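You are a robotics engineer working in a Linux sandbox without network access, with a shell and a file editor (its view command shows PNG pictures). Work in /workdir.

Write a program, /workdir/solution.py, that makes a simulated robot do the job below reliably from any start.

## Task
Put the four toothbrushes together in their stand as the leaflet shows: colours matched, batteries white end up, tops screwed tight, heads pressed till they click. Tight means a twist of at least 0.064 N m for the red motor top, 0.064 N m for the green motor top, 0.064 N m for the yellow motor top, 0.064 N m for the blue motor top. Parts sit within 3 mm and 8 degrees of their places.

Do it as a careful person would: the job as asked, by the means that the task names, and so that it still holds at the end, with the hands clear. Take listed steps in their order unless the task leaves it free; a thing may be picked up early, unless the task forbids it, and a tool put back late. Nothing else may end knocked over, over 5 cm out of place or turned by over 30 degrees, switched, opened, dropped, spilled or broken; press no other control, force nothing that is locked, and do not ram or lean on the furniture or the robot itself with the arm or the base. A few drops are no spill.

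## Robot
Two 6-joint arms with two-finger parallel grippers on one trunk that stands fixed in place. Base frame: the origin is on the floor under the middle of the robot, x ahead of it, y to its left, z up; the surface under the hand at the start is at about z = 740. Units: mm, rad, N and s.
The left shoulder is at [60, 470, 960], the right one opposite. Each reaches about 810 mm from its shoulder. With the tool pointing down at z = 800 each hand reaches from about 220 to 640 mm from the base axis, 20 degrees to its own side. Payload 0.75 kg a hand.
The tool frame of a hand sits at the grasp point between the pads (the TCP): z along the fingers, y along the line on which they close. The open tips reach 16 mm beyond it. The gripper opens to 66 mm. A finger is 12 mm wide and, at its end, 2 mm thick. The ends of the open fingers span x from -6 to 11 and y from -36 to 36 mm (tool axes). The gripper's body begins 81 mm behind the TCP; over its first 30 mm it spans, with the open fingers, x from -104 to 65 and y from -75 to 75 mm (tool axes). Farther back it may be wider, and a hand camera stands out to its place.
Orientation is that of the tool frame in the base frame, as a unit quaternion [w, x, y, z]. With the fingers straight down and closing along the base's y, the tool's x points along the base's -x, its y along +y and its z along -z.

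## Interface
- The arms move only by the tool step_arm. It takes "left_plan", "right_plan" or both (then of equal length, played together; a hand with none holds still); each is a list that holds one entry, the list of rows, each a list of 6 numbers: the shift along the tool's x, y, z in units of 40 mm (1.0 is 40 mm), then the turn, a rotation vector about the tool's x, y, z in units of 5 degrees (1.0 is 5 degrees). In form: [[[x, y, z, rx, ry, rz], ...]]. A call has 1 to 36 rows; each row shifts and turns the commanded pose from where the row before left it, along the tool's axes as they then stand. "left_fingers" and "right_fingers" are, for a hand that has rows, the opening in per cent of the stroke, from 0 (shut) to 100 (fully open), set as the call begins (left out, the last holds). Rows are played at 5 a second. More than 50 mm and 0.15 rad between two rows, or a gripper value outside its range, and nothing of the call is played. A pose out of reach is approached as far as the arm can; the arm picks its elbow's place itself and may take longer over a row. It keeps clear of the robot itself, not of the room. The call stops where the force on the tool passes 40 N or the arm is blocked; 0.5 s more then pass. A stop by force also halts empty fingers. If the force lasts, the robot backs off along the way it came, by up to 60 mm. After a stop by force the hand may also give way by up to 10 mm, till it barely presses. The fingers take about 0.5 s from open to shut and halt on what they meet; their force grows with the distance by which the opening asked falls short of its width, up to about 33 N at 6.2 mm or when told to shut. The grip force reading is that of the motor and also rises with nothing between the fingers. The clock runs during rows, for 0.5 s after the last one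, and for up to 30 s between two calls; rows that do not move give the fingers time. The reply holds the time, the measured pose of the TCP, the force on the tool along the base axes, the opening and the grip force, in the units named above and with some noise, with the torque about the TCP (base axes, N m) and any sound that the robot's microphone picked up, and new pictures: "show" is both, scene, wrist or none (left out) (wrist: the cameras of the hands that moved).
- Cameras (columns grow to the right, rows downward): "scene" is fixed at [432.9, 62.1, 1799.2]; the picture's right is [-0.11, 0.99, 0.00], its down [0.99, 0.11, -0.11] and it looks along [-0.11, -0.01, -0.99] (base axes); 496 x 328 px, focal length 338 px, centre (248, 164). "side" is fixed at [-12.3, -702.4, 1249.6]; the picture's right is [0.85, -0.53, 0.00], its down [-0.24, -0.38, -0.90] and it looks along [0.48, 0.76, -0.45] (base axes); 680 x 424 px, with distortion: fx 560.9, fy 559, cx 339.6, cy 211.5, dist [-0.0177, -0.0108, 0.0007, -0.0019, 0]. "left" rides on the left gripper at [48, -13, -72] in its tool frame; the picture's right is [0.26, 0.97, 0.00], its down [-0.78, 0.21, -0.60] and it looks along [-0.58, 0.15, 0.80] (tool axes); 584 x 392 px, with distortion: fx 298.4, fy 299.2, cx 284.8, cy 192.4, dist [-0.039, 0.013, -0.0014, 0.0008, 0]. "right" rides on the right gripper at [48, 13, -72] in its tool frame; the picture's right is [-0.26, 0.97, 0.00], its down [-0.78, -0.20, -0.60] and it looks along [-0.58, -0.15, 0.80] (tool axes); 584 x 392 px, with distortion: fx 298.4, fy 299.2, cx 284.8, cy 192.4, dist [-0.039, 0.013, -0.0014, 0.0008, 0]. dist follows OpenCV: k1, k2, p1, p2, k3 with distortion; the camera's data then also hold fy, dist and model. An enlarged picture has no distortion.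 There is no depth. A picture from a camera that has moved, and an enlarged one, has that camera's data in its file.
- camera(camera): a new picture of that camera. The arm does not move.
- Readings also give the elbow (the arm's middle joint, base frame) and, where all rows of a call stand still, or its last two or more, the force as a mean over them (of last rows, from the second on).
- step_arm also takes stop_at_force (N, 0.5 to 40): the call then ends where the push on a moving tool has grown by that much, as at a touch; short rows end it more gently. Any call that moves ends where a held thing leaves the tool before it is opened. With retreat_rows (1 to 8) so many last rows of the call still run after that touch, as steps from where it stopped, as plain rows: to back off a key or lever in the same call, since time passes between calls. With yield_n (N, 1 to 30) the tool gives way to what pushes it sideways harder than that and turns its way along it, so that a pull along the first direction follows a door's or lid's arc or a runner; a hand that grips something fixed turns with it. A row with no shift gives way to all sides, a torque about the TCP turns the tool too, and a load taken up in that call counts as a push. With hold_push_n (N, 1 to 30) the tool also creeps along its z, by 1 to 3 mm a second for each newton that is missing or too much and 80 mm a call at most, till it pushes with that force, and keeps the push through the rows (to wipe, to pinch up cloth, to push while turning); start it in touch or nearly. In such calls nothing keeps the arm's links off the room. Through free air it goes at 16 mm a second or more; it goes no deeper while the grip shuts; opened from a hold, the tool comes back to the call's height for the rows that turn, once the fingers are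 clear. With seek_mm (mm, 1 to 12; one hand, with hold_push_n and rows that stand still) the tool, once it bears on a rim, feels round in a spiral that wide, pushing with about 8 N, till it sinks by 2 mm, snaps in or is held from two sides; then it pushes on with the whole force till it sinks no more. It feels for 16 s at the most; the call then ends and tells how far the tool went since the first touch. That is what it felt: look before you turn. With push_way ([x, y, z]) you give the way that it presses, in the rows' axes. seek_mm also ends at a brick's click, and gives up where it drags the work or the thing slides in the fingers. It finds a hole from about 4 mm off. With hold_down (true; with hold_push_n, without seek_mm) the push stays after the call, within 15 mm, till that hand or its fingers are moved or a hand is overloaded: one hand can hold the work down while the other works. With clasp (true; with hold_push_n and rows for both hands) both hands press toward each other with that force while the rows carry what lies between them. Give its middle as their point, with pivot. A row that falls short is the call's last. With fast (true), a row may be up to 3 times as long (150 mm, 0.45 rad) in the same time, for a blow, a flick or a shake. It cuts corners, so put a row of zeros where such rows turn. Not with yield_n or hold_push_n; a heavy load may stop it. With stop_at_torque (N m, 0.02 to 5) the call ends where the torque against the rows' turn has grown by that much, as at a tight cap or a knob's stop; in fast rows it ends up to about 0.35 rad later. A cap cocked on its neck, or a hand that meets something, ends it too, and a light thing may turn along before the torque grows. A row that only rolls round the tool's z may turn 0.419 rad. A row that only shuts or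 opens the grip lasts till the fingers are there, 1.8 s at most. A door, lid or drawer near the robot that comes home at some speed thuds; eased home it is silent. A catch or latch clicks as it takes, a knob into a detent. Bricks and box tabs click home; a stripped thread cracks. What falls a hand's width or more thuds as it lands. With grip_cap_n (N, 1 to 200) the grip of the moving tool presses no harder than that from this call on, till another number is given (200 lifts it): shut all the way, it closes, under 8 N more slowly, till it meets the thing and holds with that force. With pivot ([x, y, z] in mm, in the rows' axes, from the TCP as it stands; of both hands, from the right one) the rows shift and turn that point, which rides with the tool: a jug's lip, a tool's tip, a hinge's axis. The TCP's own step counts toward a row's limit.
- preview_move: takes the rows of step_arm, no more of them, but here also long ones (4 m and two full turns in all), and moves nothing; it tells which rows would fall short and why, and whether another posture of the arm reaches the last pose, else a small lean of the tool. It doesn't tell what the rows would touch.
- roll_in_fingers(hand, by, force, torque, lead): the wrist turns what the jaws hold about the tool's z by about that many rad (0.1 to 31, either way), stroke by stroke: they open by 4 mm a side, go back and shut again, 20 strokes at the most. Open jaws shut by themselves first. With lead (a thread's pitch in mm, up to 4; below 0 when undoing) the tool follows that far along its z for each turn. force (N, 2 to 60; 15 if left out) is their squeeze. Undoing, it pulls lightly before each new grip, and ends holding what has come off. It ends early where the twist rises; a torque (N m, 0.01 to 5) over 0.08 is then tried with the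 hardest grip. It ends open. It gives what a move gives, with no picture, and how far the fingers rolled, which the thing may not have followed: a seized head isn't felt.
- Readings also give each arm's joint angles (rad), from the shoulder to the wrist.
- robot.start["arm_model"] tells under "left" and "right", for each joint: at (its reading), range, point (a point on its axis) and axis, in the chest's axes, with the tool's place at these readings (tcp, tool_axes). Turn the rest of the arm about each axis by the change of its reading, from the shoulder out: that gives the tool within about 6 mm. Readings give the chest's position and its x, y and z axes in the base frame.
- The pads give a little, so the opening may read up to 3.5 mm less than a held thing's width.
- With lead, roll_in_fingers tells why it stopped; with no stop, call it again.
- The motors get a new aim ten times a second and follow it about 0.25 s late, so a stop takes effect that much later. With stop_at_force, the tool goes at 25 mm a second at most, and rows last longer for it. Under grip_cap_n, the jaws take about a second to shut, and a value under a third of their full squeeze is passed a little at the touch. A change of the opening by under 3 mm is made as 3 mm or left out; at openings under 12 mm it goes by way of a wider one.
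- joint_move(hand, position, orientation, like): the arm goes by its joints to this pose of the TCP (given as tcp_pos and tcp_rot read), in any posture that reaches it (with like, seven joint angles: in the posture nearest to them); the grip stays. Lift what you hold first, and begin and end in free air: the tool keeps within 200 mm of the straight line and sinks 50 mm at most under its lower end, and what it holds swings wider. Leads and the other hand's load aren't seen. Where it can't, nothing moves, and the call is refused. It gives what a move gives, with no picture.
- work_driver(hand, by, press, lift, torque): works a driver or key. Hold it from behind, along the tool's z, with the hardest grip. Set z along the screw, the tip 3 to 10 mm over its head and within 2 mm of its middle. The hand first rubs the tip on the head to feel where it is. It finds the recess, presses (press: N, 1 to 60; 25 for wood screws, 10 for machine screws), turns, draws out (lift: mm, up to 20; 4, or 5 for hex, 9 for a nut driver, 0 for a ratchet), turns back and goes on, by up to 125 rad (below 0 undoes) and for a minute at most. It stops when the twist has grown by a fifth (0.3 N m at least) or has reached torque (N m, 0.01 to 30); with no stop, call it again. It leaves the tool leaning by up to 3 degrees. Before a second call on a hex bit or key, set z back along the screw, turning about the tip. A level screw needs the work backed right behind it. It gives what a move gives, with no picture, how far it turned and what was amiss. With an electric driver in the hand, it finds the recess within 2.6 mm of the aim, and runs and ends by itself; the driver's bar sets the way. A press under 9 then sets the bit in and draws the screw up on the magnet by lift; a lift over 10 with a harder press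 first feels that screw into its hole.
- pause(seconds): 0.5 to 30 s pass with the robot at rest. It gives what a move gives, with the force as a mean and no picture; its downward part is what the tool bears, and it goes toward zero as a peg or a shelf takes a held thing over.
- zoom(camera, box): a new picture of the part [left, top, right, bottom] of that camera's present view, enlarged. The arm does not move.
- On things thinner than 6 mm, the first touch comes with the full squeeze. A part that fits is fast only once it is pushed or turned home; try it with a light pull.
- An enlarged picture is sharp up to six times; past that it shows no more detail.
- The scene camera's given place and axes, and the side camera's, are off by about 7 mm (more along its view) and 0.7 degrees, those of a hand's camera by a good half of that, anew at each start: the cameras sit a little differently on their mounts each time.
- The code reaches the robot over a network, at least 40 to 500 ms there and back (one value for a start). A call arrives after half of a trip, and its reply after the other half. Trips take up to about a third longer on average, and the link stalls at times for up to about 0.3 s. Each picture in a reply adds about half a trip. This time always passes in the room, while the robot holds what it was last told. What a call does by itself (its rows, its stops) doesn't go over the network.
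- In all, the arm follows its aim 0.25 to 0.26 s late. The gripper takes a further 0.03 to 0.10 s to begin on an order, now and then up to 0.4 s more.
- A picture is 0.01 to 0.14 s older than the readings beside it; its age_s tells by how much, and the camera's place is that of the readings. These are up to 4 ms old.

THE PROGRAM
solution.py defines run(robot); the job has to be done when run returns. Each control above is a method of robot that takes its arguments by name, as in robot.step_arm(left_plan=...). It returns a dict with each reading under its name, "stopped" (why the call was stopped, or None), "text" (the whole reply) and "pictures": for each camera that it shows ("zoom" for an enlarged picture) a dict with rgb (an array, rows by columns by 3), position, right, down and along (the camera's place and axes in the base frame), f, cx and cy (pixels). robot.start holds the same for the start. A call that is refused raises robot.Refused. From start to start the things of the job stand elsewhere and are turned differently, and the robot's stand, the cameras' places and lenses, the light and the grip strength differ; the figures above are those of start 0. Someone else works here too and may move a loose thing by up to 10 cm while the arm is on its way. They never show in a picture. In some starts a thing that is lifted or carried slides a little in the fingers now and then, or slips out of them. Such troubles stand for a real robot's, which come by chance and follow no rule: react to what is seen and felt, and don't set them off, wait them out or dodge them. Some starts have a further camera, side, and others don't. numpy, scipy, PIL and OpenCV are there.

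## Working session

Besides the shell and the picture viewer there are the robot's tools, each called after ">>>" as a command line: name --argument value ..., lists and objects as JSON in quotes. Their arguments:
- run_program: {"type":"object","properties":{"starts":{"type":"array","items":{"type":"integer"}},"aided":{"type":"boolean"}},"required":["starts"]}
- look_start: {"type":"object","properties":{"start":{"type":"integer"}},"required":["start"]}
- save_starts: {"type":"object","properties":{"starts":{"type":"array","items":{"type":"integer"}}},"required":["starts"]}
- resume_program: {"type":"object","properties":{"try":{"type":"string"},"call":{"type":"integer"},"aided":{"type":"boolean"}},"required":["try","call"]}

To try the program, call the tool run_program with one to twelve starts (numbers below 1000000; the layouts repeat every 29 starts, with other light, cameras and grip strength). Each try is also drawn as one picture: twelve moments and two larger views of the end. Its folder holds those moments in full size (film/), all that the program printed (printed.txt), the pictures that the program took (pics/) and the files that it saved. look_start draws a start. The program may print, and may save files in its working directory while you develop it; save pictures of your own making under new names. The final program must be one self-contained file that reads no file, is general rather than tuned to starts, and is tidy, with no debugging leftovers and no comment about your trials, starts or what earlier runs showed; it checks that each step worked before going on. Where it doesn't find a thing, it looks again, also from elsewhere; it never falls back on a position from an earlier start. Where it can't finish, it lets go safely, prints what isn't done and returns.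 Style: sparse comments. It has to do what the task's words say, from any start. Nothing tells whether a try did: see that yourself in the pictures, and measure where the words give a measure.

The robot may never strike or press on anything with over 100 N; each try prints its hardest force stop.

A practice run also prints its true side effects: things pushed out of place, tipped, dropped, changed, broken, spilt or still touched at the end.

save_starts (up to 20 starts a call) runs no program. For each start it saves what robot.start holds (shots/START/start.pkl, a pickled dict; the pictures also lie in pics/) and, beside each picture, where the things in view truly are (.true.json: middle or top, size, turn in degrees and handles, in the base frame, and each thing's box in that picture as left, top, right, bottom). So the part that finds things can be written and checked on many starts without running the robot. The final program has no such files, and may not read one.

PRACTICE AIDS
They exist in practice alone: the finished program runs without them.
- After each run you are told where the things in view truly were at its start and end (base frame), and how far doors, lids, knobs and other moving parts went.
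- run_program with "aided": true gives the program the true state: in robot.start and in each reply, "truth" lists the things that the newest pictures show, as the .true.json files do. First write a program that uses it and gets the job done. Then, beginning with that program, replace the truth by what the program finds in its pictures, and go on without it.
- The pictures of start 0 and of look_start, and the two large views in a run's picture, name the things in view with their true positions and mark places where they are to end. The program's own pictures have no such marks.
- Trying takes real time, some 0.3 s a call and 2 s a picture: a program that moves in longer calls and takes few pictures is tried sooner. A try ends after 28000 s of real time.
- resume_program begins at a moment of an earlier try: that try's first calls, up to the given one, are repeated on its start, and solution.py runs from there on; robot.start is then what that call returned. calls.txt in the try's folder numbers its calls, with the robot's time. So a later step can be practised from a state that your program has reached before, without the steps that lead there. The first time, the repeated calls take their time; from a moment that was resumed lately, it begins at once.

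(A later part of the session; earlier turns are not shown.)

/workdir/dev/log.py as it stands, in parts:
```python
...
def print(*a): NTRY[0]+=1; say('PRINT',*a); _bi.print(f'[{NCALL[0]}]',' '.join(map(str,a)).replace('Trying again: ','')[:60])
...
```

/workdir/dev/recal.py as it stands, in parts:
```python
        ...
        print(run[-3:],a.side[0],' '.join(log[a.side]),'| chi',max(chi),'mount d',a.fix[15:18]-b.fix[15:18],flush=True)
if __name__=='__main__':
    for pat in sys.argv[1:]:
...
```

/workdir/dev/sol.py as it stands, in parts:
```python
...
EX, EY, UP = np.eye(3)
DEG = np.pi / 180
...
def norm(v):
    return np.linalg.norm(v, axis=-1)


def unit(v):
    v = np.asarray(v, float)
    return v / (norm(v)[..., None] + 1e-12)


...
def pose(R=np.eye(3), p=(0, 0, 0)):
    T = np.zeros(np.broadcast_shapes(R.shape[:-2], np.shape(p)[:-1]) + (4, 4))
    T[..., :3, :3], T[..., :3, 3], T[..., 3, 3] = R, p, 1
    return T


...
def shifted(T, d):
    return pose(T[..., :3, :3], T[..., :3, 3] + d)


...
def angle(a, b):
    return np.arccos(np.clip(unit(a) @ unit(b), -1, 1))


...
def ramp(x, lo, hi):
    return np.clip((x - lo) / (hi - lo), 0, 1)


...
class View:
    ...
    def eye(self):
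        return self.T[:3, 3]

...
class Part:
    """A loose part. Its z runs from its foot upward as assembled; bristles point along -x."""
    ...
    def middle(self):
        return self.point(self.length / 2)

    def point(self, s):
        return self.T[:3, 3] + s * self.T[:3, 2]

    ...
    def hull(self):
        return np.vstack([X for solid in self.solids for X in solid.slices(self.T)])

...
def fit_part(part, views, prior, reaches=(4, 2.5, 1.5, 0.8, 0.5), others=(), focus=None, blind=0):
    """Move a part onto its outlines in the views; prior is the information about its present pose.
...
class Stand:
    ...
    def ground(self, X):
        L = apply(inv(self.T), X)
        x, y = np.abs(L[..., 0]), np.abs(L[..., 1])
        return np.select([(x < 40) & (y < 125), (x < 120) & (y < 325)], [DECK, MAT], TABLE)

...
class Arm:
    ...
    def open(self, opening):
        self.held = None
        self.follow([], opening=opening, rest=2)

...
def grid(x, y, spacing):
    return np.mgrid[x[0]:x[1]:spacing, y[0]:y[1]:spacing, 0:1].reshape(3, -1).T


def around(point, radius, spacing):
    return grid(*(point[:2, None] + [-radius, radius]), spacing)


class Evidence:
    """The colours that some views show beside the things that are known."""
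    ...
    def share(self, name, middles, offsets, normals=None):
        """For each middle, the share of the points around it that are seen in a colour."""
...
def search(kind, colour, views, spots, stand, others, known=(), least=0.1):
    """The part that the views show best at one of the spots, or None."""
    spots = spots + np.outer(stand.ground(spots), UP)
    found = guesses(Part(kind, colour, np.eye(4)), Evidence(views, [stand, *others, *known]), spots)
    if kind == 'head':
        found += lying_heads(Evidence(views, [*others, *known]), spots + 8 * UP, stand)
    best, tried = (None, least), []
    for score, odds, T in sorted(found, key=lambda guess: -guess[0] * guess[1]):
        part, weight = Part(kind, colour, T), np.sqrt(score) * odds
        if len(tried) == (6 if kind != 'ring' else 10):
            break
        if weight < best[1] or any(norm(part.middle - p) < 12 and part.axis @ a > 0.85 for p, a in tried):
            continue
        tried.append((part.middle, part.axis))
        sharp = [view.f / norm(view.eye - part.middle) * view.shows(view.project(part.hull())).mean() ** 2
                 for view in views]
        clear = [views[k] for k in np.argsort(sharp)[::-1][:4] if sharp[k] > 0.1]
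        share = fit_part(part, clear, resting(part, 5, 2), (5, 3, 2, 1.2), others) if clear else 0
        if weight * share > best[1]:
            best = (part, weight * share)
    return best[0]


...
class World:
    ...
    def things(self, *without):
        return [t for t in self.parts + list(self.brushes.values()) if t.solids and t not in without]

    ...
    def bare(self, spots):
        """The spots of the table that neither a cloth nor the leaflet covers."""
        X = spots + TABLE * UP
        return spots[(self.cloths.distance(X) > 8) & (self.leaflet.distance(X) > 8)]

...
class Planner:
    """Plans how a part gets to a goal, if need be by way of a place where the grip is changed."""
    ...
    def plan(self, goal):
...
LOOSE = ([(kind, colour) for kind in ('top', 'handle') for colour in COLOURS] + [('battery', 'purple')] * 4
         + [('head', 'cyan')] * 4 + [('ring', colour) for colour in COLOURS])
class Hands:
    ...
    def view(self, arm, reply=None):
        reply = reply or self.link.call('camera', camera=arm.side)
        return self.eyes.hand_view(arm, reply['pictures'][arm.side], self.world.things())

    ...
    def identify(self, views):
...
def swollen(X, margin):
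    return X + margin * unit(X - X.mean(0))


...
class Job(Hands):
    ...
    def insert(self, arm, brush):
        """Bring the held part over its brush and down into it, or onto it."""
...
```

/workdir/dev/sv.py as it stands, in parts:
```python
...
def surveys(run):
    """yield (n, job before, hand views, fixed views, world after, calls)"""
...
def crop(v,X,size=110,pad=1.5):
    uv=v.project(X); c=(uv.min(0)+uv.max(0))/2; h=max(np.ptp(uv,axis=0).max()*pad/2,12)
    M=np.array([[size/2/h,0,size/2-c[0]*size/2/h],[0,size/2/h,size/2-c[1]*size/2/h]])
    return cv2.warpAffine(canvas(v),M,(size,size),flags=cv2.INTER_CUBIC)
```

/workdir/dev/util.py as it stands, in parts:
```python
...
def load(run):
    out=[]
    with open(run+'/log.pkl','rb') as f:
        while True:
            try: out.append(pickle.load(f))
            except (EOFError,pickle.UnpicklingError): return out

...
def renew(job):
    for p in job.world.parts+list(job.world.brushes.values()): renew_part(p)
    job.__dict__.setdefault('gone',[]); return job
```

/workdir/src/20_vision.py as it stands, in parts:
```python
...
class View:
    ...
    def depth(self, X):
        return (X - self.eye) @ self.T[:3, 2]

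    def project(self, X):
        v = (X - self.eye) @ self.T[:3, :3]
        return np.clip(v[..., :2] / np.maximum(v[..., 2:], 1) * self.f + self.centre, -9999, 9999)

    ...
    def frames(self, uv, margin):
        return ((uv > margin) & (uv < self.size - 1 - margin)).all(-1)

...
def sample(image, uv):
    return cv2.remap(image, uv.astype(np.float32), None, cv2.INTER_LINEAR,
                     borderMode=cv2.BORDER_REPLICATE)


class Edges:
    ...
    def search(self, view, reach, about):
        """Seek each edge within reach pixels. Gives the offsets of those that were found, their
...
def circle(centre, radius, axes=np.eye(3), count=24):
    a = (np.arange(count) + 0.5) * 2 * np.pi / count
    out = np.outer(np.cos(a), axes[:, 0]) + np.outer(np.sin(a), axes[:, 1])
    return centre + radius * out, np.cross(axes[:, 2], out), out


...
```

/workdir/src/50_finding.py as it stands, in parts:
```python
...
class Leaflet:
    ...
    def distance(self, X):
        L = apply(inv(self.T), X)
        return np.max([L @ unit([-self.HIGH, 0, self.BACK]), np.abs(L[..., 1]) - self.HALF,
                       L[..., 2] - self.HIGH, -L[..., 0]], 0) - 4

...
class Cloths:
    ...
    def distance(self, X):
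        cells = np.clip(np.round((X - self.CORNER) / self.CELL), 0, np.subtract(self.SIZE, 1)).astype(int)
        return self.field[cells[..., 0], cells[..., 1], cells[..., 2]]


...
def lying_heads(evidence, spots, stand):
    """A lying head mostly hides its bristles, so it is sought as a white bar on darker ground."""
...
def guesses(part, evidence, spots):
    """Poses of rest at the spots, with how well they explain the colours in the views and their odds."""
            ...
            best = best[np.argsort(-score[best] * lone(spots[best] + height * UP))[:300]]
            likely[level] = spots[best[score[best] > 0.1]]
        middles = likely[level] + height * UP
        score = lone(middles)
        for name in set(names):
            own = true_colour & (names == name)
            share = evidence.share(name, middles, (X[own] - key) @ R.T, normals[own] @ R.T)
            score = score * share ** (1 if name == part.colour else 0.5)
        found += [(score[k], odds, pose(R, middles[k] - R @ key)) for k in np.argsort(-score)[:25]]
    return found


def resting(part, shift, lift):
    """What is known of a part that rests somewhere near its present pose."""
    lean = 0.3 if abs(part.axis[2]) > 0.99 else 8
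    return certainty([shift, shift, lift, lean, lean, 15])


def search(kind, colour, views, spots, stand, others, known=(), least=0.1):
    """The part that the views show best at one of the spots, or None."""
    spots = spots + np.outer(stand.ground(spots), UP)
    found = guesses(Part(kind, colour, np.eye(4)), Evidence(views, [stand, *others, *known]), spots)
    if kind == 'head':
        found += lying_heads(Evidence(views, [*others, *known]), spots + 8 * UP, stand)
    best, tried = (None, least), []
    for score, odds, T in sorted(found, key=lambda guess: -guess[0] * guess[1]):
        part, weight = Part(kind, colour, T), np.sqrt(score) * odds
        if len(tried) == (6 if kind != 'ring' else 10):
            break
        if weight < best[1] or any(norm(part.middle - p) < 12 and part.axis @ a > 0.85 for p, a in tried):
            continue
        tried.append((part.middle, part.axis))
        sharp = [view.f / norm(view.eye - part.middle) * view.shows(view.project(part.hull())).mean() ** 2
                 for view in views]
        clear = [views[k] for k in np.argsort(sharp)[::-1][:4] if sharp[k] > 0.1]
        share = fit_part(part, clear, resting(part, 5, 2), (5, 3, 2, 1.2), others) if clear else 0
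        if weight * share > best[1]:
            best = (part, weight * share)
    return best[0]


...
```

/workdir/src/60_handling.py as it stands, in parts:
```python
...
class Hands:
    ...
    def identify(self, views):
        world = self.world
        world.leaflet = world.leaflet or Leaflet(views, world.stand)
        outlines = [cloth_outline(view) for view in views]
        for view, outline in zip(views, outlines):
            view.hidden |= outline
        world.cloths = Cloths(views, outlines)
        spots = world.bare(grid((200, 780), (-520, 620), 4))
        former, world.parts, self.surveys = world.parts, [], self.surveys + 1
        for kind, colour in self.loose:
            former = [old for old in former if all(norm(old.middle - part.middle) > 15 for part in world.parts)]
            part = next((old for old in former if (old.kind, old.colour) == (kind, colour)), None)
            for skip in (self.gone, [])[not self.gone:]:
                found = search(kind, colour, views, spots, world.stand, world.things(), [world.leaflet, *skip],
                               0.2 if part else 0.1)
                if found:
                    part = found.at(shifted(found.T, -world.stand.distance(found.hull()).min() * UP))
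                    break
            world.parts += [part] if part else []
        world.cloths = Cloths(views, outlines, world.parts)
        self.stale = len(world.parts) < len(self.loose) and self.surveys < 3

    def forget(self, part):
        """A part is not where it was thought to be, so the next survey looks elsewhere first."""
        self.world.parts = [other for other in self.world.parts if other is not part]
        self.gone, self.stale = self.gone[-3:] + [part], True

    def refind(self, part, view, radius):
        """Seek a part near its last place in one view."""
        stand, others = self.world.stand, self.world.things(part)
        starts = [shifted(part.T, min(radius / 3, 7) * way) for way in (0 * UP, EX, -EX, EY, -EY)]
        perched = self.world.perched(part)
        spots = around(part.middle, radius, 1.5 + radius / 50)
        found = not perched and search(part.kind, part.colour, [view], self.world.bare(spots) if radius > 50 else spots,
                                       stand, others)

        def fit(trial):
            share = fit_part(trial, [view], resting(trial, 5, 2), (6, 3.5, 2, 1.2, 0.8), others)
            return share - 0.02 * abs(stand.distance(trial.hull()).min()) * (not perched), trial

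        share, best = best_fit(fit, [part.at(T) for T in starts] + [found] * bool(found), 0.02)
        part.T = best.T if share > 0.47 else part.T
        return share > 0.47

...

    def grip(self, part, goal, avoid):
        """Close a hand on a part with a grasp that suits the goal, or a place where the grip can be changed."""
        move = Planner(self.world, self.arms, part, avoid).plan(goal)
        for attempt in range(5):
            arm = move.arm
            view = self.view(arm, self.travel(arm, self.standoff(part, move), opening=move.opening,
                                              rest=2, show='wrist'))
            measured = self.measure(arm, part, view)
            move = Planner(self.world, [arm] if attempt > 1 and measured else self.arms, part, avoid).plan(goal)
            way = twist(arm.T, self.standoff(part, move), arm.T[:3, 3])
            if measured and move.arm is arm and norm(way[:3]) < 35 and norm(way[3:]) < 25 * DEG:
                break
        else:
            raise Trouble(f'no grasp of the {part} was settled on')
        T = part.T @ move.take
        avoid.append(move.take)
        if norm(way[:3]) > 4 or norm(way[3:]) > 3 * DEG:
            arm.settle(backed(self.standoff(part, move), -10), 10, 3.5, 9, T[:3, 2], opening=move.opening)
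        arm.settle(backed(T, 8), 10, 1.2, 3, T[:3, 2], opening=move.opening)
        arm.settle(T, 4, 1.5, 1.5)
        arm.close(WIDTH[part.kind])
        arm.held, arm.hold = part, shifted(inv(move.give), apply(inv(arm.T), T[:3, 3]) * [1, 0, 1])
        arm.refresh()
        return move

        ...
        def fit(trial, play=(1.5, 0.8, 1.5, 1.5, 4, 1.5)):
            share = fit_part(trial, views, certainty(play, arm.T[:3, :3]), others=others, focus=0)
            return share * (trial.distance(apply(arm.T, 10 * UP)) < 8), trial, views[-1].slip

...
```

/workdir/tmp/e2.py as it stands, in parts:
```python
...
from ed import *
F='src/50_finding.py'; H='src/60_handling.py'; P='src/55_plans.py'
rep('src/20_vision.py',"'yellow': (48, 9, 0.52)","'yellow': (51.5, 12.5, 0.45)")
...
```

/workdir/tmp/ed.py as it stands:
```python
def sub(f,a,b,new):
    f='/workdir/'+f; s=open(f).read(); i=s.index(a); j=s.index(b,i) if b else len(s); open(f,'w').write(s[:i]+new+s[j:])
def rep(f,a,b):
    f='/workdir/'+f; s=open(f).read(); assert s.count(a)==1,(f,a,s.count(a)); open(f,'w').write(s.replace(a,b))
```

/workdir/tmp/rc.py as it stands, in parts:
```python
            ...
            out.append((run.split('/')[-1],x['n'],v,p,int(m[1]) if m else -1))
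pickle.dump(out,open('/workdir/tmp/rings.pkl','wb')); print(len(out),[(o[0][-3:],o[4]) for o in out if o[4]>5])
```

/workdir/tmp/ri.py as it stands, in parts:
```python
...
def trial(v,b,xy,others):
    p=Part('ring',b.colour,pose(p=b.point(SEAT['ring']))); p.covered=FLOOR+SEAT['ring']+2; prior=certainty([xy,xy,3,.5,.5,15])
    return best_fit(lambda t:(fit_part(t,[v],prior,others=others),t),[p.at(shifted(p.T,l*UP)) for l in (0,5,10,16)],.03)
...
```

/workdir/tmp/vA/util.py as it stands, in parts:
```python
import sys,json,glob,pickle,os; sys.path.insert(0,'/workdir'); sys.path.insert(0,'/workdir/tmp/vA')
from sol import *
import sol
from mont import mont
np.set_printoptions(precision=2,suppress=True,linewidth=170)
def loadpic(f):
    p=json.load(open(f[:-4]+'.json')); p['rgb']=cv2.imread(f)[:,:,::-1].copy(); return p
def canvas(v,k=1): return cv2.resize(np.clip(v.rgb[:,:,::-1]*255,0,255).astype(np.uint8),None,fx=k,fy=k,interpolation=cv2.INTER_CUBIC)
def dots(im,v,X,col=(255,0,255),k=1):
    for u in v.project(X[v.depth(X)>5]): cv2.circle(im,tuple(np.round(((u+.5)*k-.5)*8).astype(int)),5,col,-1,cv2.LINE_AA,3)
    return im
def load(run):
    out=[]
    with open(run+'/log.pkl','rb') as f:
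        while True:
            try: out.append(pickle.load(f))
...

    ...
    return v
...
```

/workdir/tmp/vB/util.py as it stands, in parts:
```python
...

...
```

View /workdir/tmp/m.png

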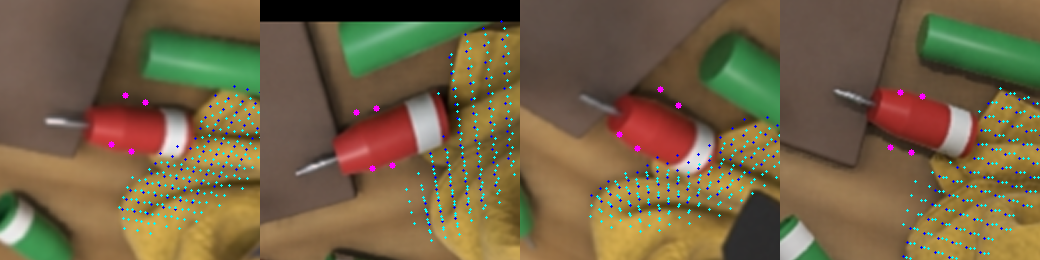

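```bash
cd /workdir && export OMP_NUM_THREADS=1 OPENBLAS_NUM_THREADS=1; (timeout 570 python3 dev/svt.py $(for s in 128 129 130 131 132 133 134 135 136 137 138 139; do echo $s:0; done) > tmp/svA.txt 2>&1 &) ; timeout 570 python3 dev/svt.py $(for s in 116 117 118 119 120 121 122 123 124 125 126 127; do echo $s:0; done) > tmp/svB.txt 2>&1; sleep 5; cat tmp/svA.txt tmp/svB.txt | cut -c1-220
```

```text
128 0 54 20/20 20s cloth [np.int64(810), np.int64(763)] green top[184 283]t88q0.20 red top[152 252]t91q0.27 head[ 90 175]t0q0.23 ?blue ring[  68 -380]t38q0.28 ?green ring[  0 230]t33q0.31(T0)
129 0 43 20/20 18s cloth [np.int64(696), np.int64(896)] ?yellow top[ 159 -262]t92q0.23 head[ 93 172]t0q0.26 ?green ring[-131  -68]t61q0.44(T90)
130 0 43 20/20 17s cloth [np.int64(771), np.int64(869)]
131 0 43 20/20 18s cloth [np.int64(824), np.int64(881)] battery[-131 -254]t0q0.26 head[ 91 233]t0q0.29 head[ 91 173]t0q0.24 ?blue ring[  70 -383]t51q0.26
132 0 43 20/20 18s cloth [np.int64(899), np.int64(928)]
133 0 43 20/20 16s cloth [np.int64(827), np.int64(898)]
134 0 43 20/20 17s cloth [np.int64(801), np.int64(883)]
135 0 43 20/20 20s cloth [np.int64(799), np.int64(885)]
136 0 43 20/20 18s cloth [np.int64(881), np.int64(935)] head[ 89 235]t0q0.28
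137 0 43 20/20 19s cloth [np.int64(902), np.int64(895)] head[ 90 173]t0q0.28
138 0 43 20/20 19s cloth [np.int64(889), np.int64(892)]
139 0 43 20/20 18s cloth [np.int64(919), np.int64(915)] head[  90 -237]t0q0.25 head[ 92 173]t0q0.25
116 0 43 20/20 18s cloth [np.int64(900), np.int64(932)]
117 0 43 20/20 18s cloth [np.int64(911), np.int64(904)] head[ 91 172]t0q0.27
118 0 43 20/20 17s cloth [np.int64(847), np.int64(853)]
119 0 46 20/20 18s cloth [np.int64(754), np.int64(926)]
120 0 43 20/20 19s cloth [np.int64(760), np.int64(885)] battery[-132  -95]t0q0.24
121 0 43 20/20 18s cloth [np.int64(798), np.int64(909)] head[ 91 173]t0q0.26
122 0 43 20/20 19s cloth [np.int64(905), np.int64(927)] ?green ring[-34 331]t91q0.41(T53)
123 0 48 20/20 18s cloth [np.int64(727), np.int64(922)]
124 0 43 20/20 19s cloth [np.int64(868), np.int64(893)] ?blue ring[-117 -334]t90q0.29(T0)
125 0 43 20/20 19s cloth [np.int64(833), np.int64(903)] ?head[  76 -176]t0q0.34 head[ 92 173]t0q0.26
126 0 43 20/20 20s cloth [np.int64(900), np.int64(900)]
127 0 43 20/20 17s cloth [np.int64(827), np.int64(870)]
```

```bash
cd /workdir && export OMP_NUM_THREADS=1 OPENBLAS_NUM_THREADS=1; for s in 128 131; do grep -m1 " found " runs/035_start$s/log.txt | grep -o "blue ring\[[^]]*\]t[0-9]*"; grep "measure blue ring" runs/035_start$s/log.txt | head -2 | cut -c1-200; done; cat > tmp/b1.py <<'E'
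import sys; sys.path.insert(0,'/workdir/dev')
from sv import *
rows=[]
for S in (128,131):
    run=f'/workdir/runs/035_start{S}'
    n,job,hands,fixed,w,calls=next(surveys(run)); job.world.brushes=w.brushes; renew(job); job.world.parts=[]; job.loose=list(LOOSE)
    views=hands+fixed; job.identify(views)
    p=[q for q in job.world.parts if q.kind=='ring' and q.colour=='blue'][0]; o=[q for q in w.parts if q.kind=='ring' and q.colour=='blue'][0]; print(p.middle,o.middle)
    ims=[crop(v,swollen(p.hull(),15),150) for v in views if v.frames(v.project(p.middle),10) and v.depth(p.middle)>0][:7]
    rows.append(np.hstack(ims+[0*ims[0]]*(7-len(ims))))
cv2.imwrite('/workdir/tmp/m.png',np.vstack(rows))
E
python3 tmp/b1.py
```

```text
blue ring[ 494 -367  749]t51
blue ring[ 550 -373  749]t50
[ 473.95 -361.8   748.58] [ 494.06 -367.13  749.17]
[ 547.72 -374.25  749.29] [ 550.04 -373.11  749.24]
```

View /workdir/tmp/m.png

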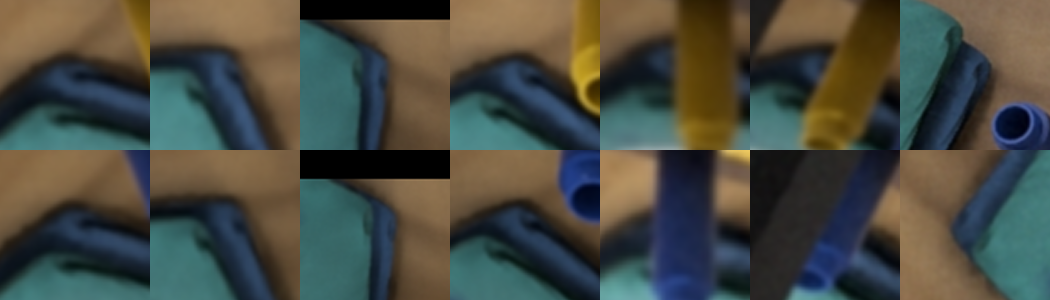

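```bash
cd /workdir && export OMP_NUM_THREADS=1 OPENBLAS_NUM_THREADS=1; cat > tmp/b2.py <<'E'
import sys; sys.path.insert(0,'/workdir/dev')
from sv import *
rows=[]
for S in (128,131):
    run=f'/workdir/runs/035_start{S}'
    n,job,hands,fixed,w,calls=next(surveys(run)); views=hands+fixed
    T=[t for c in calls.values() for t in c['r'].get('truth') or [] if t['name']=='blue name ring']
    if not T:
        for f in glob.glob(f'/workdir/shots/{S%29}/pics/*.true.json'):
            j=json.load(open(f)); T+=[t for t in (j if isinstance(j,list) else j.get('things',[])) if t['name']=='blue name ring']
    print(S,len(T),T[:1])
    if not T: continue
    c=np.array(T[0]['centre']); X=c+15*np.vstack([np.eye(3),-np.eye(3)])*1.5
    ims=[crop(v,X,130) for v in views if v.frames(v.project(c),10) and v.depth(c)>0][:8]
    rows.append(np.hstack(ims+[0*ims[0]]*(8-len(ims))))
if rows: cv2.imwrite('/workdir/tmp/m.png',np.vstack(rows))
E
python3 tmp/b2.py; ls runs/035_start128 | grep -v state_; ls shots/12 shots/12/pics
```

```text
128 929 [{'name': 'blue name ring', 'centre': [291.0, -24.0, 748.0], 'size': [17.0, 17.0, 9.0], 'yaw': 90.0, 'tilt': 90, 'foot_top_z': [738.0, 759.0]}]
131 519 [{'name': 'blue name ring', 'centre': [373.0, -324.0, 749.0], 'size': [17.0, 17.0, 9.0], 'yaw': -108.0, 'tilt': 50, 'foot_top_z': [738.0, 760.0]}]
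calls.txt
film
film.png
log.pkl
log.txt
pics
printed.txt
solution.py
shots/12:
pics
start.pkl

shots/12/pics:
000_left.json
000_left.png
000_left.true.json
000_right.json
000_right.png
000_right.true.json
000_scene.json
000_scene.png
000_scene.true.json
000_side.json
000_side.png
000_side.true.json
```

View /workdir/tmp/m.png

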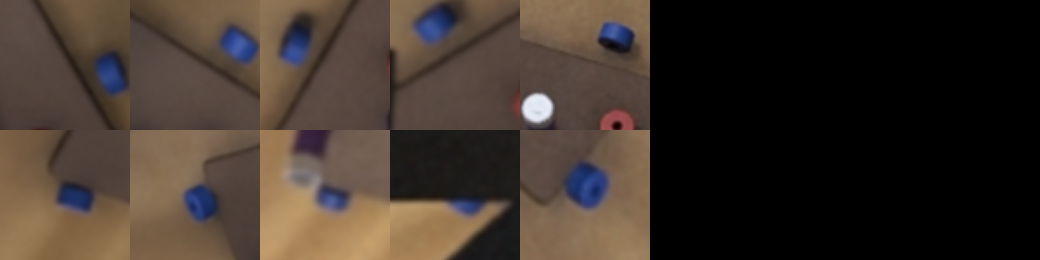

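```bash
cd /workdir && export OMP_NUM_THREADS=1 OPENBLAS_NUM_THREADS=1; cat > tmp/b3.py <<'E'
import sys; sys.path.insert(0,'/workdir/dev')
from sv import *
import inspect as I
src=I.getsource(sol.search).replace("        if weight * share > best[1]:","        if kind=='ring' and colour=='blue': print('  ',part.middle.round(),round(angle(part.axis,UP)/DEG),'score %.2f odds %.2f share %.2f -> %.2f'%(score,odds,share,weight*share),len(clear))\n        if weight * share > best[1]:"); exec(src,sol.__dict__)
for S,c in ((128,(277,-24,748)),(131,(373,-324,749))):
    run=f'/workdir/runs/035_start{S}'
    n,job,hands,fixed,w,calls=next(surveys(run)); job.world.brushes=w.brushes; renew(job); job.world.parts=[]; job.loose=list(LOOSE)
    views=hands+fixed; job.identify(views); W=job.world
    print(S,[t['centre'] for m in range(n-21,n+1) for t in calls[m]['r'].get('truth') or [] if t['name']=='blue name ring'][-1:])
    others=[p for p in W.things() if not(p.kind=='ring' and p.colour=='blue')]
    print('local'); sol.search('ring','blue',views,around(np.array(c,float),24,4),W.stand,others,[W.leaflet])
    ev=Evidence(views,[W.stand,*others,W.leaflet]); sp=W.bare(grid((200,780),(-520,620),4)); sp=sp+np.outer(W.stand.ground(sp),UP)
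    out=np.vstack([circle(0,1,count=4)[0],[UP]]); sc=ev.share('blue',sp+8*UP,4*out,out); lone=1-ev.share('blue',sp+8*UP,circle(0,19,count=8)[0]); near=norm(sp-c)<25
    print('pre true',sc[near].max(),(sc*lone)[near].max(),'rank',((sc*lone)>(sc*lone)[near].max()).sum(),'others',(sc*lone)[~near].max())
E
python3 tmp/b3.py
```

```text
   [ 473. -366.  744.] 0 score 0.57 odds 1.00 share 0.34 -> 0.26 4
   [ 475. -363.  749.] 83 score 0.60 odds 0.85 share 0.30 -> 0.20 4
   [ 472. -363.  749.] 44 score 0.60 odds 0.80 share 0.22 -> 0.14 4
   [ 473. -363.  749.] 51 score 0.59 odds 0.80 share 0.23 -> 0.14 4
   [ 471. -368.  748.] 77 score 0.55 odds 0.85 share 0.18 -> 0.11 4
   [ 474. -362.  749.] 38 score 0.58 odds 0.80 share 0.45 -> 0.28 4
   [ 470. -363.  747.] 94 score 0.53 odds 0.85 share 0.37 -> 0.23 4
   [ 474. -362.  749.] 46 score 0.56 odds 0.80 share 0.26 -> 0.16 4
   [ 504. -367.  750.] 49 score 0.56 odds 0.80 share 0.26 -> 0.16 4
   [ 473. -366.  749.] 49 score 0.56 odds 0.80 share 0.29 -> 0.18 4
128 [[291.0, -24.0, 748.0]]
local
   [272. -12. 749.] 85 score 0.42 odds 0.85 share 0.63 -> 0.35 4
   [270. -13. 750.] 41 score 0.40 odds 0.80 share 0.36 -> 0.18 4
   [273. -13. 749.] 92 score 0.36 odds 0.85 share 0.69 -> 0.35 4
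   [272. -15. 750.] 61 score 0.37 odds 0.80 share 0.33 -> 0.16 4
   [276. -15. 750.] 50 score 0.37 odds 0.80 share 0.44 -> 0.21 4
   [276. -16. 751.] 61 score 0.36 odds 0.80 share 0.37 -> 0.18 4
   [270. -15. 752.] 53 score 0.36 odds 0.80 share 0.54 -> 0.26 4
   [277. -16. 748.] 86 score 0.32 odds 0.85 share 0.40 -> 0.19 4
   [269. -16. 745.] 0 score 0.25 odds 1.00 share 0.31 -> 0.15 4
   [272. -24. 747.] 93 score 0.26 odds 0.85 share 0.30 -> 0.13 4
pre true 0.7157195364154054 0.7157195364154054 rank 0 others 0.7048857959699156
   [ 547. -380.  744.] 0 score 0.51 odds 1.00 share 0.23 -> 0.16 4
   [ 545. -379.  748.] 90 score 0.55 odds 0.85 share 0.22 -> 0.14 4
   [ 546. -377.  749.] 51 score 0.58 odds 0.80 share 0.15 -> 0.09 4
   [ 545. -379.  748.] 88 score 0.54 odds 0.85 share 0.22 -> 0.13 4
   [ 548. -374.  749.] 51 score 0.57 odds 0.80 share 0.43 -> 0.26 4
   [ 546. -381.  748.] 89 score 0.52 odds 0.85 share 0.32 -> 0.20 4
   [ 548. -374.  749.] 55 score 0.54 odds 0.80 share 0.31 -> 0.18 4
   [ 543. -376.  749.] 47 score 0.52 odds 0.80 share 0.33 -> 0.19 4
   [ 545. -369.  748.] 43 score 0.52 odds 0.80 share 0.12 -> 0.07 4
   [ 559. -372.  748.] 83 score 0.48 odds 0.85 share 0.36 -> 0.21 4
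131 [[373.0, -324.0, 749.0]]
local
   [ 376. -323.  750.] 40 score 0.50 odds 0.80 share 0.52 -> 0.29 4
   [ 377. -325.  744.] 0 score 0.40 odds 1.00 share 0.43 -> 0.27 4
   [ 376. -322.  750.] 49 score 0.49 odds 0.80 share 0.73 -> 0.41 4
   [ 377. -323.  749.] 80 score 0.46 odds 0.85 share 0.53 -> 0.30 4
   [ 377. -324.  749.] 107 score 0.45 odds 0.85 share 0.46 -> 0.26 4
   [ 376. -322.  750.] 46 score 0.48 odds 0.80 share 0.68 -> 0.38 4
   [ 377. -323.  749.] 88 score 0.45 odds 0.85 share 0.61 -> 0.35 4
   [ 377. -321.  748.] 55 score 0.45 odds 0.80 share 0.46 -> 0.25 4
   [ 376. -322.  748.] 58 score 0.43 odds 0.80 share 0.53 -> 0.28 4
   [ 376. -323.  750.] 53 score 0.42 odds 0.80 share 0.49 -> 0.26 4
pre true 0.6682102626903524 0.6682102626903524 rank 1 others 0.6726846529694143
```

```bash
cd /workdir && export OMP_NUM_THREADS=1 OPENBLAS_NUM_THREADS=1; cat > tmp/e3.py <<'E'
import sys; sys.path.insert(0,'/workdir/tmp')
from ed import *
F='src/50_finding.py'; H='src/60_handling.py'
rep(F,'''        found += [(score[k], odds, pose(R, middles[k] - R @ key)) for k in np.argsort(-score)[:25]]
    return found
''','''        found += [(score[k], odds, pose(R, middles[k] - R @ key)) for k in peaks(score, middles)[:25]]
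    return found


def peaks(score, X):
    """The best point of each small square, in the order of their scores."""
    order = np.argsort(-score)
    return order[np.sort(np.unique(X[order, :2] // 10, axis=0, return_index=True)[1])]
''')
sub(F,'def search(','        sharp = [','''def search(kind, colour, views, spots, world, others, known=(), least=0.1):
    """The part that the views show best at one of the spots, or None. Beside a cloth, colours tell less."""
    spots = spots + np.outer(world.stand.ground(spots), UP)
    found = guesses(Part(kind, colour, np.eye(4)), Evidence(views, [world.stand, *others, *known]), spots)
    if kind == 'head':
        found += lying_heads(Evidence(views, [*others, *known]), spots + 8 * UP, world.stand)
    found = [(score, odds * (0.7 + 0.3 * ramp(world.cloths.distance(T[:3, 3]), 15, 35)), T) for score, odds, T in found]
    best, tried = (None, least), []
    for score, odds, T in sorted(found, key=lambda guess: -guess[0] * guess[1]):
        part, weight = Part(kind, colour, T), np.sqrt(score) * odds
        if len(tried) == (6 if kind != 'ring' else 14):
            break
        near = [(norm(part.middle - p), part.axis @ a) for p, a in tried if norm(part.middle - p) < 40]
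        if weight < best[1] or len(near) > 8 or any(apart < 12 and alike > 0.85 for apart, alike in near):
            continue
        tried.append((part.middle, part.axis))
''')
rep(H,"views, spots, world.stand, world.things(),","views, spots, world, world.things(),")
sub(H,'''        stand, others = self.world.stand, self.world.things(part)
        starts''','''        def fit(trial):
            share = fit_part(trial, [view], resting(trial, 5, 2)''','''        world, others = self.world, self.world.things(part)
        starts = [shifted(part.T, min(radius / 3, 7) * way) for way in (0 * UP, EX, -EX, EY, -EY)]
        perched, spots = world.perched(part), around(part.middle, radius, 1.5 + radius / 50)
        spots = world.bare(spots) if radius > 50 else spots
        found = not perched and search(part.kind, part.colour, [view], spots, world, others)

''')
rep(H,"abs(stand.distance(trial.hull()).min()) * (not perched)","abs(world.stand.distance(trial.hull()).min()) * (not perched)")
E
python3 tmp/e3.py && python3 build.py; (timeout 570 python3 dev/svt.py $(for s in 128 129 130 131 132 133 134 135 136 137 138 139; do echo $s:0; done) > tmp/svA.txt 2>&1 &) ; timeout 570 python3 dev/svt.py $(for s in 116 117 118 119 120 121 122 123 124 125 126 127; do echo $s:0; done) > tmp/svB.txt 2>&1; sleep 8; cat tmp/svA.txt tmp/svB.txt | sed 's/cloth \[[^]]*\]//' | cut -c1-220
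```

```text
128 0 54 20/20 21s  green top[184 283]t88q0.20 red top[152 252]t91q0.27 head[ 90 175]t0q0.23 ?green ring[  0 230]t33q0.31(T0)
129 0 43 20/20 19s  ?yellow top[ 159 -262]t92q0.23 head[ 93 172]t0q0.26 ?green ring[-131  -68]t61q0.44(T90)
130 0 43 20/20 18s 
131 0 43 20/20 19s  battery[-131 -254]t0q0.26 head[ 91 233]t0q0.29 head[ 91 173]t0q0.24
132 0 43 20/20 18s 
133 0 43 20/20 18s 
134 0 43 20/20 17s 
135 0 43 20/20 18s 
136 0 43 20/20 17s  head[ 89 235]t0q0.28
137 0 43 20/20 19s  head[ 90 173]t0q0.28
138 0 43 20/20 18s 
139 0 43 20/20 19s  head[ 92 173]t0q0.25
116 0 43 20/20 20s 
117 0 43 20/20 19s  head[ 91 172]t0q0.27
118 0 43 20/20 18s 
119 0 46 20/20 18s 
120 0 43 20/20 19s  battery[-132  -95]t0q0.24
121 0 43 20/20 18s  head[ 91 173]t0q0.26
122 0 43 20/20 17s  ?green ring[-34 331]t91q0.41(T53)
123 0 48 20/20 17s 
124 0 43 20/20 19s 
125 0 43 20/20 19s  ?head[  76 -176]t0q0.34 head[ 92 173]t0q0.26
126 0 43 20/20 18s 
127 0 43 20/20 17s 
```

```bash
cd /workdir && export OMP_NUM_THREADS=1 OPENBLAS_NUM_THREADS=1; cat > tmp/e4.py <<'E'
import sys; sys.path.insert(0,'/workdir/tmp')
from ed import *
H='src/60_handling.py'
rep(H,'''    def grip(self, part, goal, avoid):''','''    def plan(self, arms, part, goal, avoid):
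        try:
            return Planner(self.world, arms, part, avoid).plan(goal)
        except Trouble:
            if not self.world.perched(part):
                self.forget(part)
            raise

    def grip(self, part, goal, avoid):''')
rep(H,"        move = Planner(self.world, self.arms, part, avoid).plan(goal)\n","        move = self.plan(self.arms, part, goal, avoid)\n")
rep(H,"move = Planner(self.world, [arm] if attempt > 1 and measured else self.arms, part, avoid).plan(goal)","move = self.plan([arm] if attempt > 1 and measured else self.arms, part, goal, avoid)")
E
python3 tmp/e4.py && python3 build.py; cat > tmp/rv.py <<'E'
import sys; sys.path.insert(0,'/workdir/dev')
from util import *
D=pickle.load(open('/workdir/tmp/rings.pkl','rb'))
def face(v,p,size=110,half=5.5):
    up=(v.eye-p.middle)@p.axis>0; c=p.point(8.8*up); n=p.axis*(1 if up else -1); e=v.eye-c; e1=unit(e-e@n*n); e2=np.cross(n,e1)
    g=np.linspace(-half,half,size); X=c+g[None,:,None]*e2+g[:,None,None]*e1
    im=sample(np.float32(v.rgb),v.project(X)); return im,angle(e,n)/DEG,norm(e),n
if __name__=='__main__':
    ims=[]
    sel=[d for d in D if d[4]>20]+[d for d in D if d[4]<=20][::4]
    for run,n,v,p,t in sel[:40]:
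        im,a,d,nn=face(v,p); im=im/np.percentile(im.max(2),90)*.8
        im=np.ascontiguousarray(np.clip(im[:,:,::-1]*255,0,255).astype(np.uint8)); cv2.putText(im,f'{run[-3:]} t{t}',(2,10),0,.35,(255,255,255)); cv2.putText(im,f'{a:.0f}d {d:.0f}',(2,106),0,.35,(255,255,255)); ims.append(im)
    ims+=[0*ims[0]]*(-len(ims)%10); cv2.imwrite('/workdir/tmp/m.png',np.vstack([np.hstack(ims[i:i+10]) for i in range(0,len(ims),10)]))
E
python3 tmp/rv.py
```

```text
(no output)
```

View /workdir/tmp/m.png

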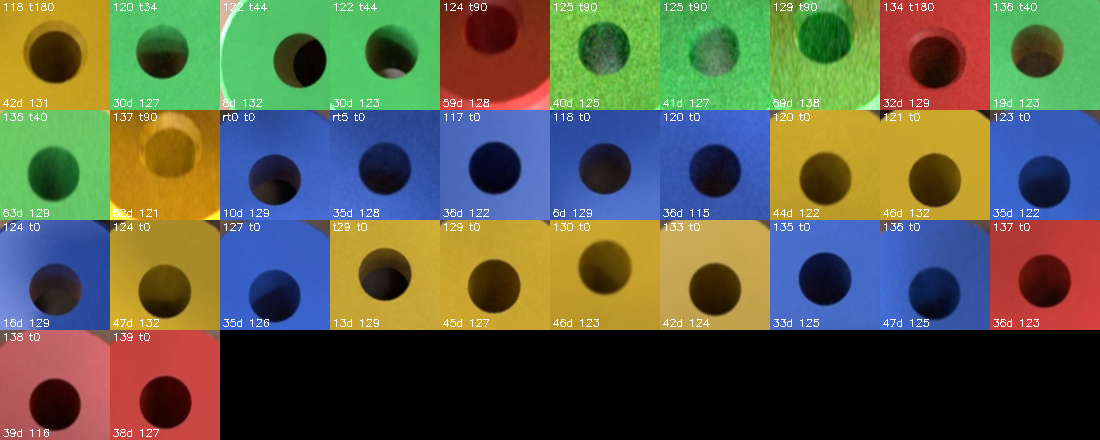

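```bash
cd /workdir && export OMP_NUM_THREADS=1 OPENBLAS_NUM_THREADS=1; cat > tmp/rc.py <<'E'
import sys; sys.path.insert(0,'/workdir/dev')
from util import *
D=pickle.load(open('/workdir/tmp/rings.pkl','rb'))
def chamfer(view, ring):
    normal = ring.axis * np.sign((view.eye - ring.middle) @ ring.axis)
    centre = ring.middle + normal * ring.length / 2
    aslant = (centre - view.eye) / ((view.eye - centre) @ normal) + normal
    axes = np.c_[unit(aslant), np.cross(normal, unit(aslant)), normal]
    out = circle(0, 1, axes, 60)[0]
    tone = np.log(np.float32(view.rgb).sum(2) + 0.1)
    def step(centres, inner, outer):
        a, b = (np.mean([sample(tone, view.project(centres[:, None] + (r + d) * out)) for d in (-0.06, 0, 0.06)], 0) for r in (inner, outer))
        return b - a
    centres = centre + grid((-3, 3), (-3, 3), 0.1) @ axes.T
    s=np.clip(step(centres, 2.35, 2.85),-.3,.3); k=s.mean(1).argmax(); bore = centres[k]
    far = out @ axes[:, 0] > 0
    rims = bore + 0.5*aslant + np.outer(np.arange(-.2,.21,.1),axes[:,0])
    def score(i,o):
        d=np.roll(step(rims,i,o),15,1)[:,:30].reshape(-1,6,5).mean(2)
        return np.sort(np.abs(d),1)[:,2:].mean(1)
    return score(2.92,3.28), score(3.45,3.81), s[k].mean(), np.degrees(np.arctan(norm(aslant)))
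R=[]
for run,n,v,p,t in D:
    a,b,s,ang=chamfer(v,p); pos=(run[-3:],t) in(('118',180),('134',180),('124',90),('137',90))
    R.append((a[2]-b[2],pos,run[-3:],p.colour,t,round(ang),a.round(3),b.round(3)[2],round(float(s),2)))
np.set_printoptions(precision=3)
R.sort(key=lambda r:-r[0])
for r in R[:16]: print('%.3f'%r[0],*r[1:])
print(np.percentile([r[-1] for r in R],[0,5,50]))
E
python3 tmp/rc.py
```

```text
0.228 True 137 yellow 90 62 [0.138 0.196 0.243 0.258 0.243] 0.015 0.25
0.223 False 120 yellow 0 4 [0.674 0.435 0.226 0.103 0.048] 0.003 0.3
0.124 False 122 red 0 7 [0.5   0.288 0.132 0.057 0.029] 0.008 0.3
0.119 False 129 green 90 69 [0.079 0.117 0.156 0.186 0.191] 0.037 0.3
0.108 True 124 red 90 59 [0.088 0.118 0.145 0.162 0.163] 0.037 0.3
0.105 False 135 red 0 5 [0.469 0.268 0.113 0.038 0.019] 0.008 0.3
0.094 False 123 red 0 22 [0.418 0.211 0.099 0.049 0.03 ] 0.006 0.3
0.061 False rt0 green 0 10 [0.34  0.162 0.067 0.029 0.019] 0.006 0.3
0.056 False 127 red 0 13 [0.311 0.149 0.059 0.024 0.013] 0.003 0.3
0.040 False 122 green 44 8 [0.439 0.2   0.045 0.006 0.006] 0.006 0.3
0.039 False 118 red 0 24 [0.31  0.13  0.042 0.017 0.012] 0.004 0.3
0.030 False t29 yellow 0 13 [0.23  0.094 0.037 0.017 0.01 ] 0.007 0.3
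0.027 False 139 blue 0 7 [0.24  0.097 0.035 0.018 0.013] 0.008 0.3
0.027 True 134 red 180 32 [0.093 0.075 0.095 0.13  0.163] 0.069 0.3
0.026 False 138 blue 0 6 [0.249 0.104 0.031 0.013 0.007] 0.005 0.3
0.022 False 120 blue 0 36 [0.087 0.046 0.031 0.023 0.017] 0.009 0.3
[0.19  0.279 0.3  ]
```

```bash
cd /workdir && export OMP_NUM_THREADS=1 OPENBLAS_NUM_THREADS=1; cat > tmp/rc2.py <<'E'
import sys; sys.path.insert(0,'/workdir/dev')
from util import *
D=pickle.load(open('/workdir/tmp/rings.pkl','rb'))
def polar(view, ring):
    normal = ring.axis * np.sign((view.eye - ring.middle) @ ring.axis)
    centre = ring.middle + normal * ring.length / 2
    aslant = (centre - view.eye) / ((view.eye - centre) @ normal) + normal
    axes = np.c_[unit(aslant), np.cross(normal, unit(aslant)), normal]
    out = np.roll(circle(0, 1, axes, 120)[0],60,0)
    tone = np.log(np.float32(view.rgb).sum(2) + 0.1)
    t=lambda c,r: sample(tone, view.project(c[:, None] + r * out))
    centres = centre + grid((-3, 3), (-3, 3), 0.1) @ axes.T
    bore = centres[np.clip(t(centres,2.8)-t(centres,2.4),-.6,.6).mean(1).argmax()]
    r=np.arange(2.2,5,.04)
    P=sample(tone,view.project(bore+r[:,None,None]*out))
    return P,np.degrees(np.arctan(norm(aslant)))
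want=[('118',180,None),('134',180,None),('124',90,None),('137',90,None),('129',90,None),('120',0,'yellow'),('122',0,'red'),('123',0,'red'),('120',0,'blue'),('125',90,None)]
ims=[]
for s,tt,c in want:
    run,n,v,p,t=[d for d in D if d[0][-3:]==s and d[4]==tt and c in(None,d[3].colour)][0]
    P,a=polar(v,p); P=P-P[-8:].mean(0); G=np.gradient(cv2.blur(P,(7,1)),axis=0)
    im=np.vstack([np.clip(128+P*500,0,255),np.clip(128+G*6000,0,255)]).astype(np.uint8); im=cv2.resize(im,(240,280)); cv2.putText(im,f'{s} {a:.0f}',(2,135),0,.5,255); ims.append(im)
cv2.imwrite('/workdir/tmp/m.png',np.vstack([np.hstack(ims[:5]),np.hstack(ims[5:])]))
E
python3 tmp/rc2.py
```

```text
(no output)
```

View /workdir/tmp/m.png

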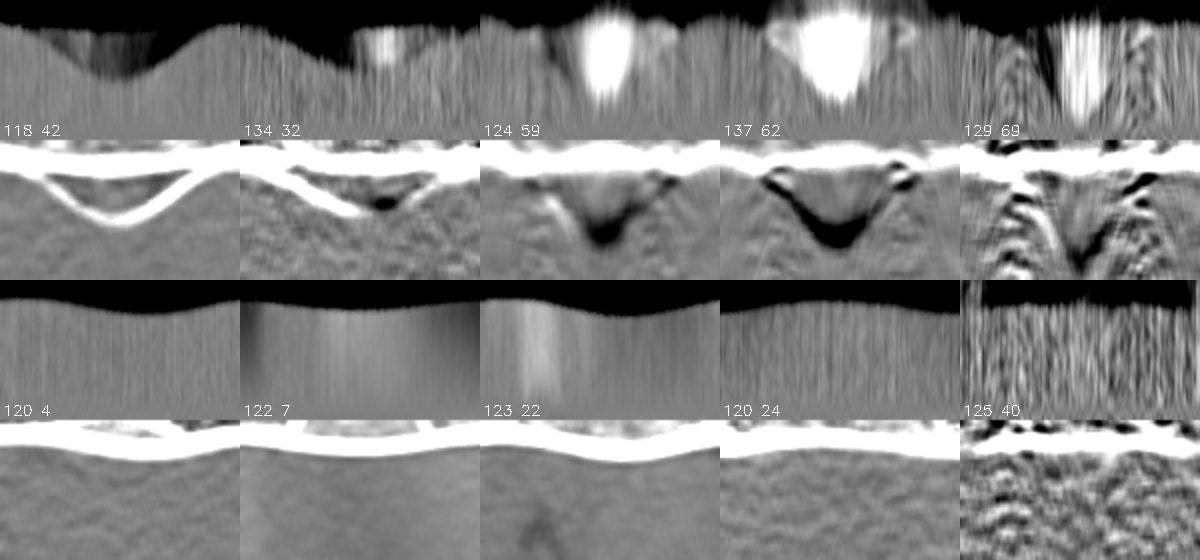

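```bash
cd /workdir && export OMP_NUM_THREADS=1 OPENBLAS_NUM_THREADS=1; cat > tmp/rc.py <<'E'
import sys; sys.path.insert(0,'/workdir/dev')
from util import *
def chamfer(view, ring):
    normal = ring.axis * np.sign((view.eye - ring.middle) @ ring.axis)
    centre = ring.middle + normal * ring.length / 2
    aslant = (centre - view.eye) / ((view.eye - centre) @ normal) + normal
    axes = np.c_[unit(aslant), np.cross(normal, unit(aslant)), normal]
    out, tone = np.roll(circle(0, 1, axes, 120)[0], 24, 0), np.float32(view.rgb).sum(2)
    def step(centres, radius):
        inner, outer = (sample(tone, view.project(centres[:, None] + (radius + d) * out)) for d in (-0.13, 0.13))
        return (outer - inner) / np.median(outer)
    centres = centre + grid((-3, 3), (-3, 3), 0.07) @ axes.T
    s=step(centres, 2.6).mean(1); bore = centres[s.argmax()]
    rims = bore + np.outer([0.4,0.5,0.6],aslant)
    def score(r):
        d=step(rims,r)[:,:48].reshape(-1,6,8).mean(2)
        return np.abs(d).mean(1).max()
    return score(3.12), score(3.6), s.max(), np.degrees(np.arctan(norm(aslant)))
if __name__=='__main__':
    D=pickle.load(open('/workdir/tmp/rings.pkl','rb')); R=[]
    for run,n,v,p,t in D:
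        a,b,s,ang=chamfer(v,p); pos=(run[-3:],t) in(('118',180),('134',180),('124',90),('137',90),('129',90))
        R.append((a-b,pos,run[-3:],p.colour,t,round(ang),round(float(a),3),round(float(b),3),round(float(s),2)))
    R.sort(key=lambda r:-r[0])
    for r in R[:14]: print('%.3f'%r[0],*r[1:])
    print(np.percentile([r[-1] for r in R],[0,5,50]),np.percentile([r[5] for r in R],[0,10,25,50,75,90,100]))
E
python3 tmp/rc.py
```

```text
0.157 True 137 yellow 90 62 0.26 0.103 0.23
0.135 True 134 red 180 32 0.15 0.015 0.43
0.091 True 129 green 90 69 0.191 0.1 0.37
0.084 True 124 red 90 59 0.147 0.063 0.3
0.081 True 118 yellow 180 42 0.104 0.023 0.44
0.015 False 125 green 90 40 0.046 0.03 0.39
0.009 False 137 green 0 47 0.034 0.025 0.33
0.007 False 120 blue 0 38 0.018 0.011 0.51
0.006 False 118 blue 0 6 0.01 0.004 0.65
0.005 False 134 green 0 43 0.013 0.009 0.51
0.004 False 117 red 0 34 0.008 0.004 0.6
0.004 False 136 green 40 63 0.009 0.005 0.39
0.004 False 135 red 0 5 0.007 0.003 0.66
0.003 False 124 blue 0 16 0.012 0.009 0.56
[0.19 0.35 0.56] [ 4.    8.9  23.25 36.   44.   48.   69.  ]
```

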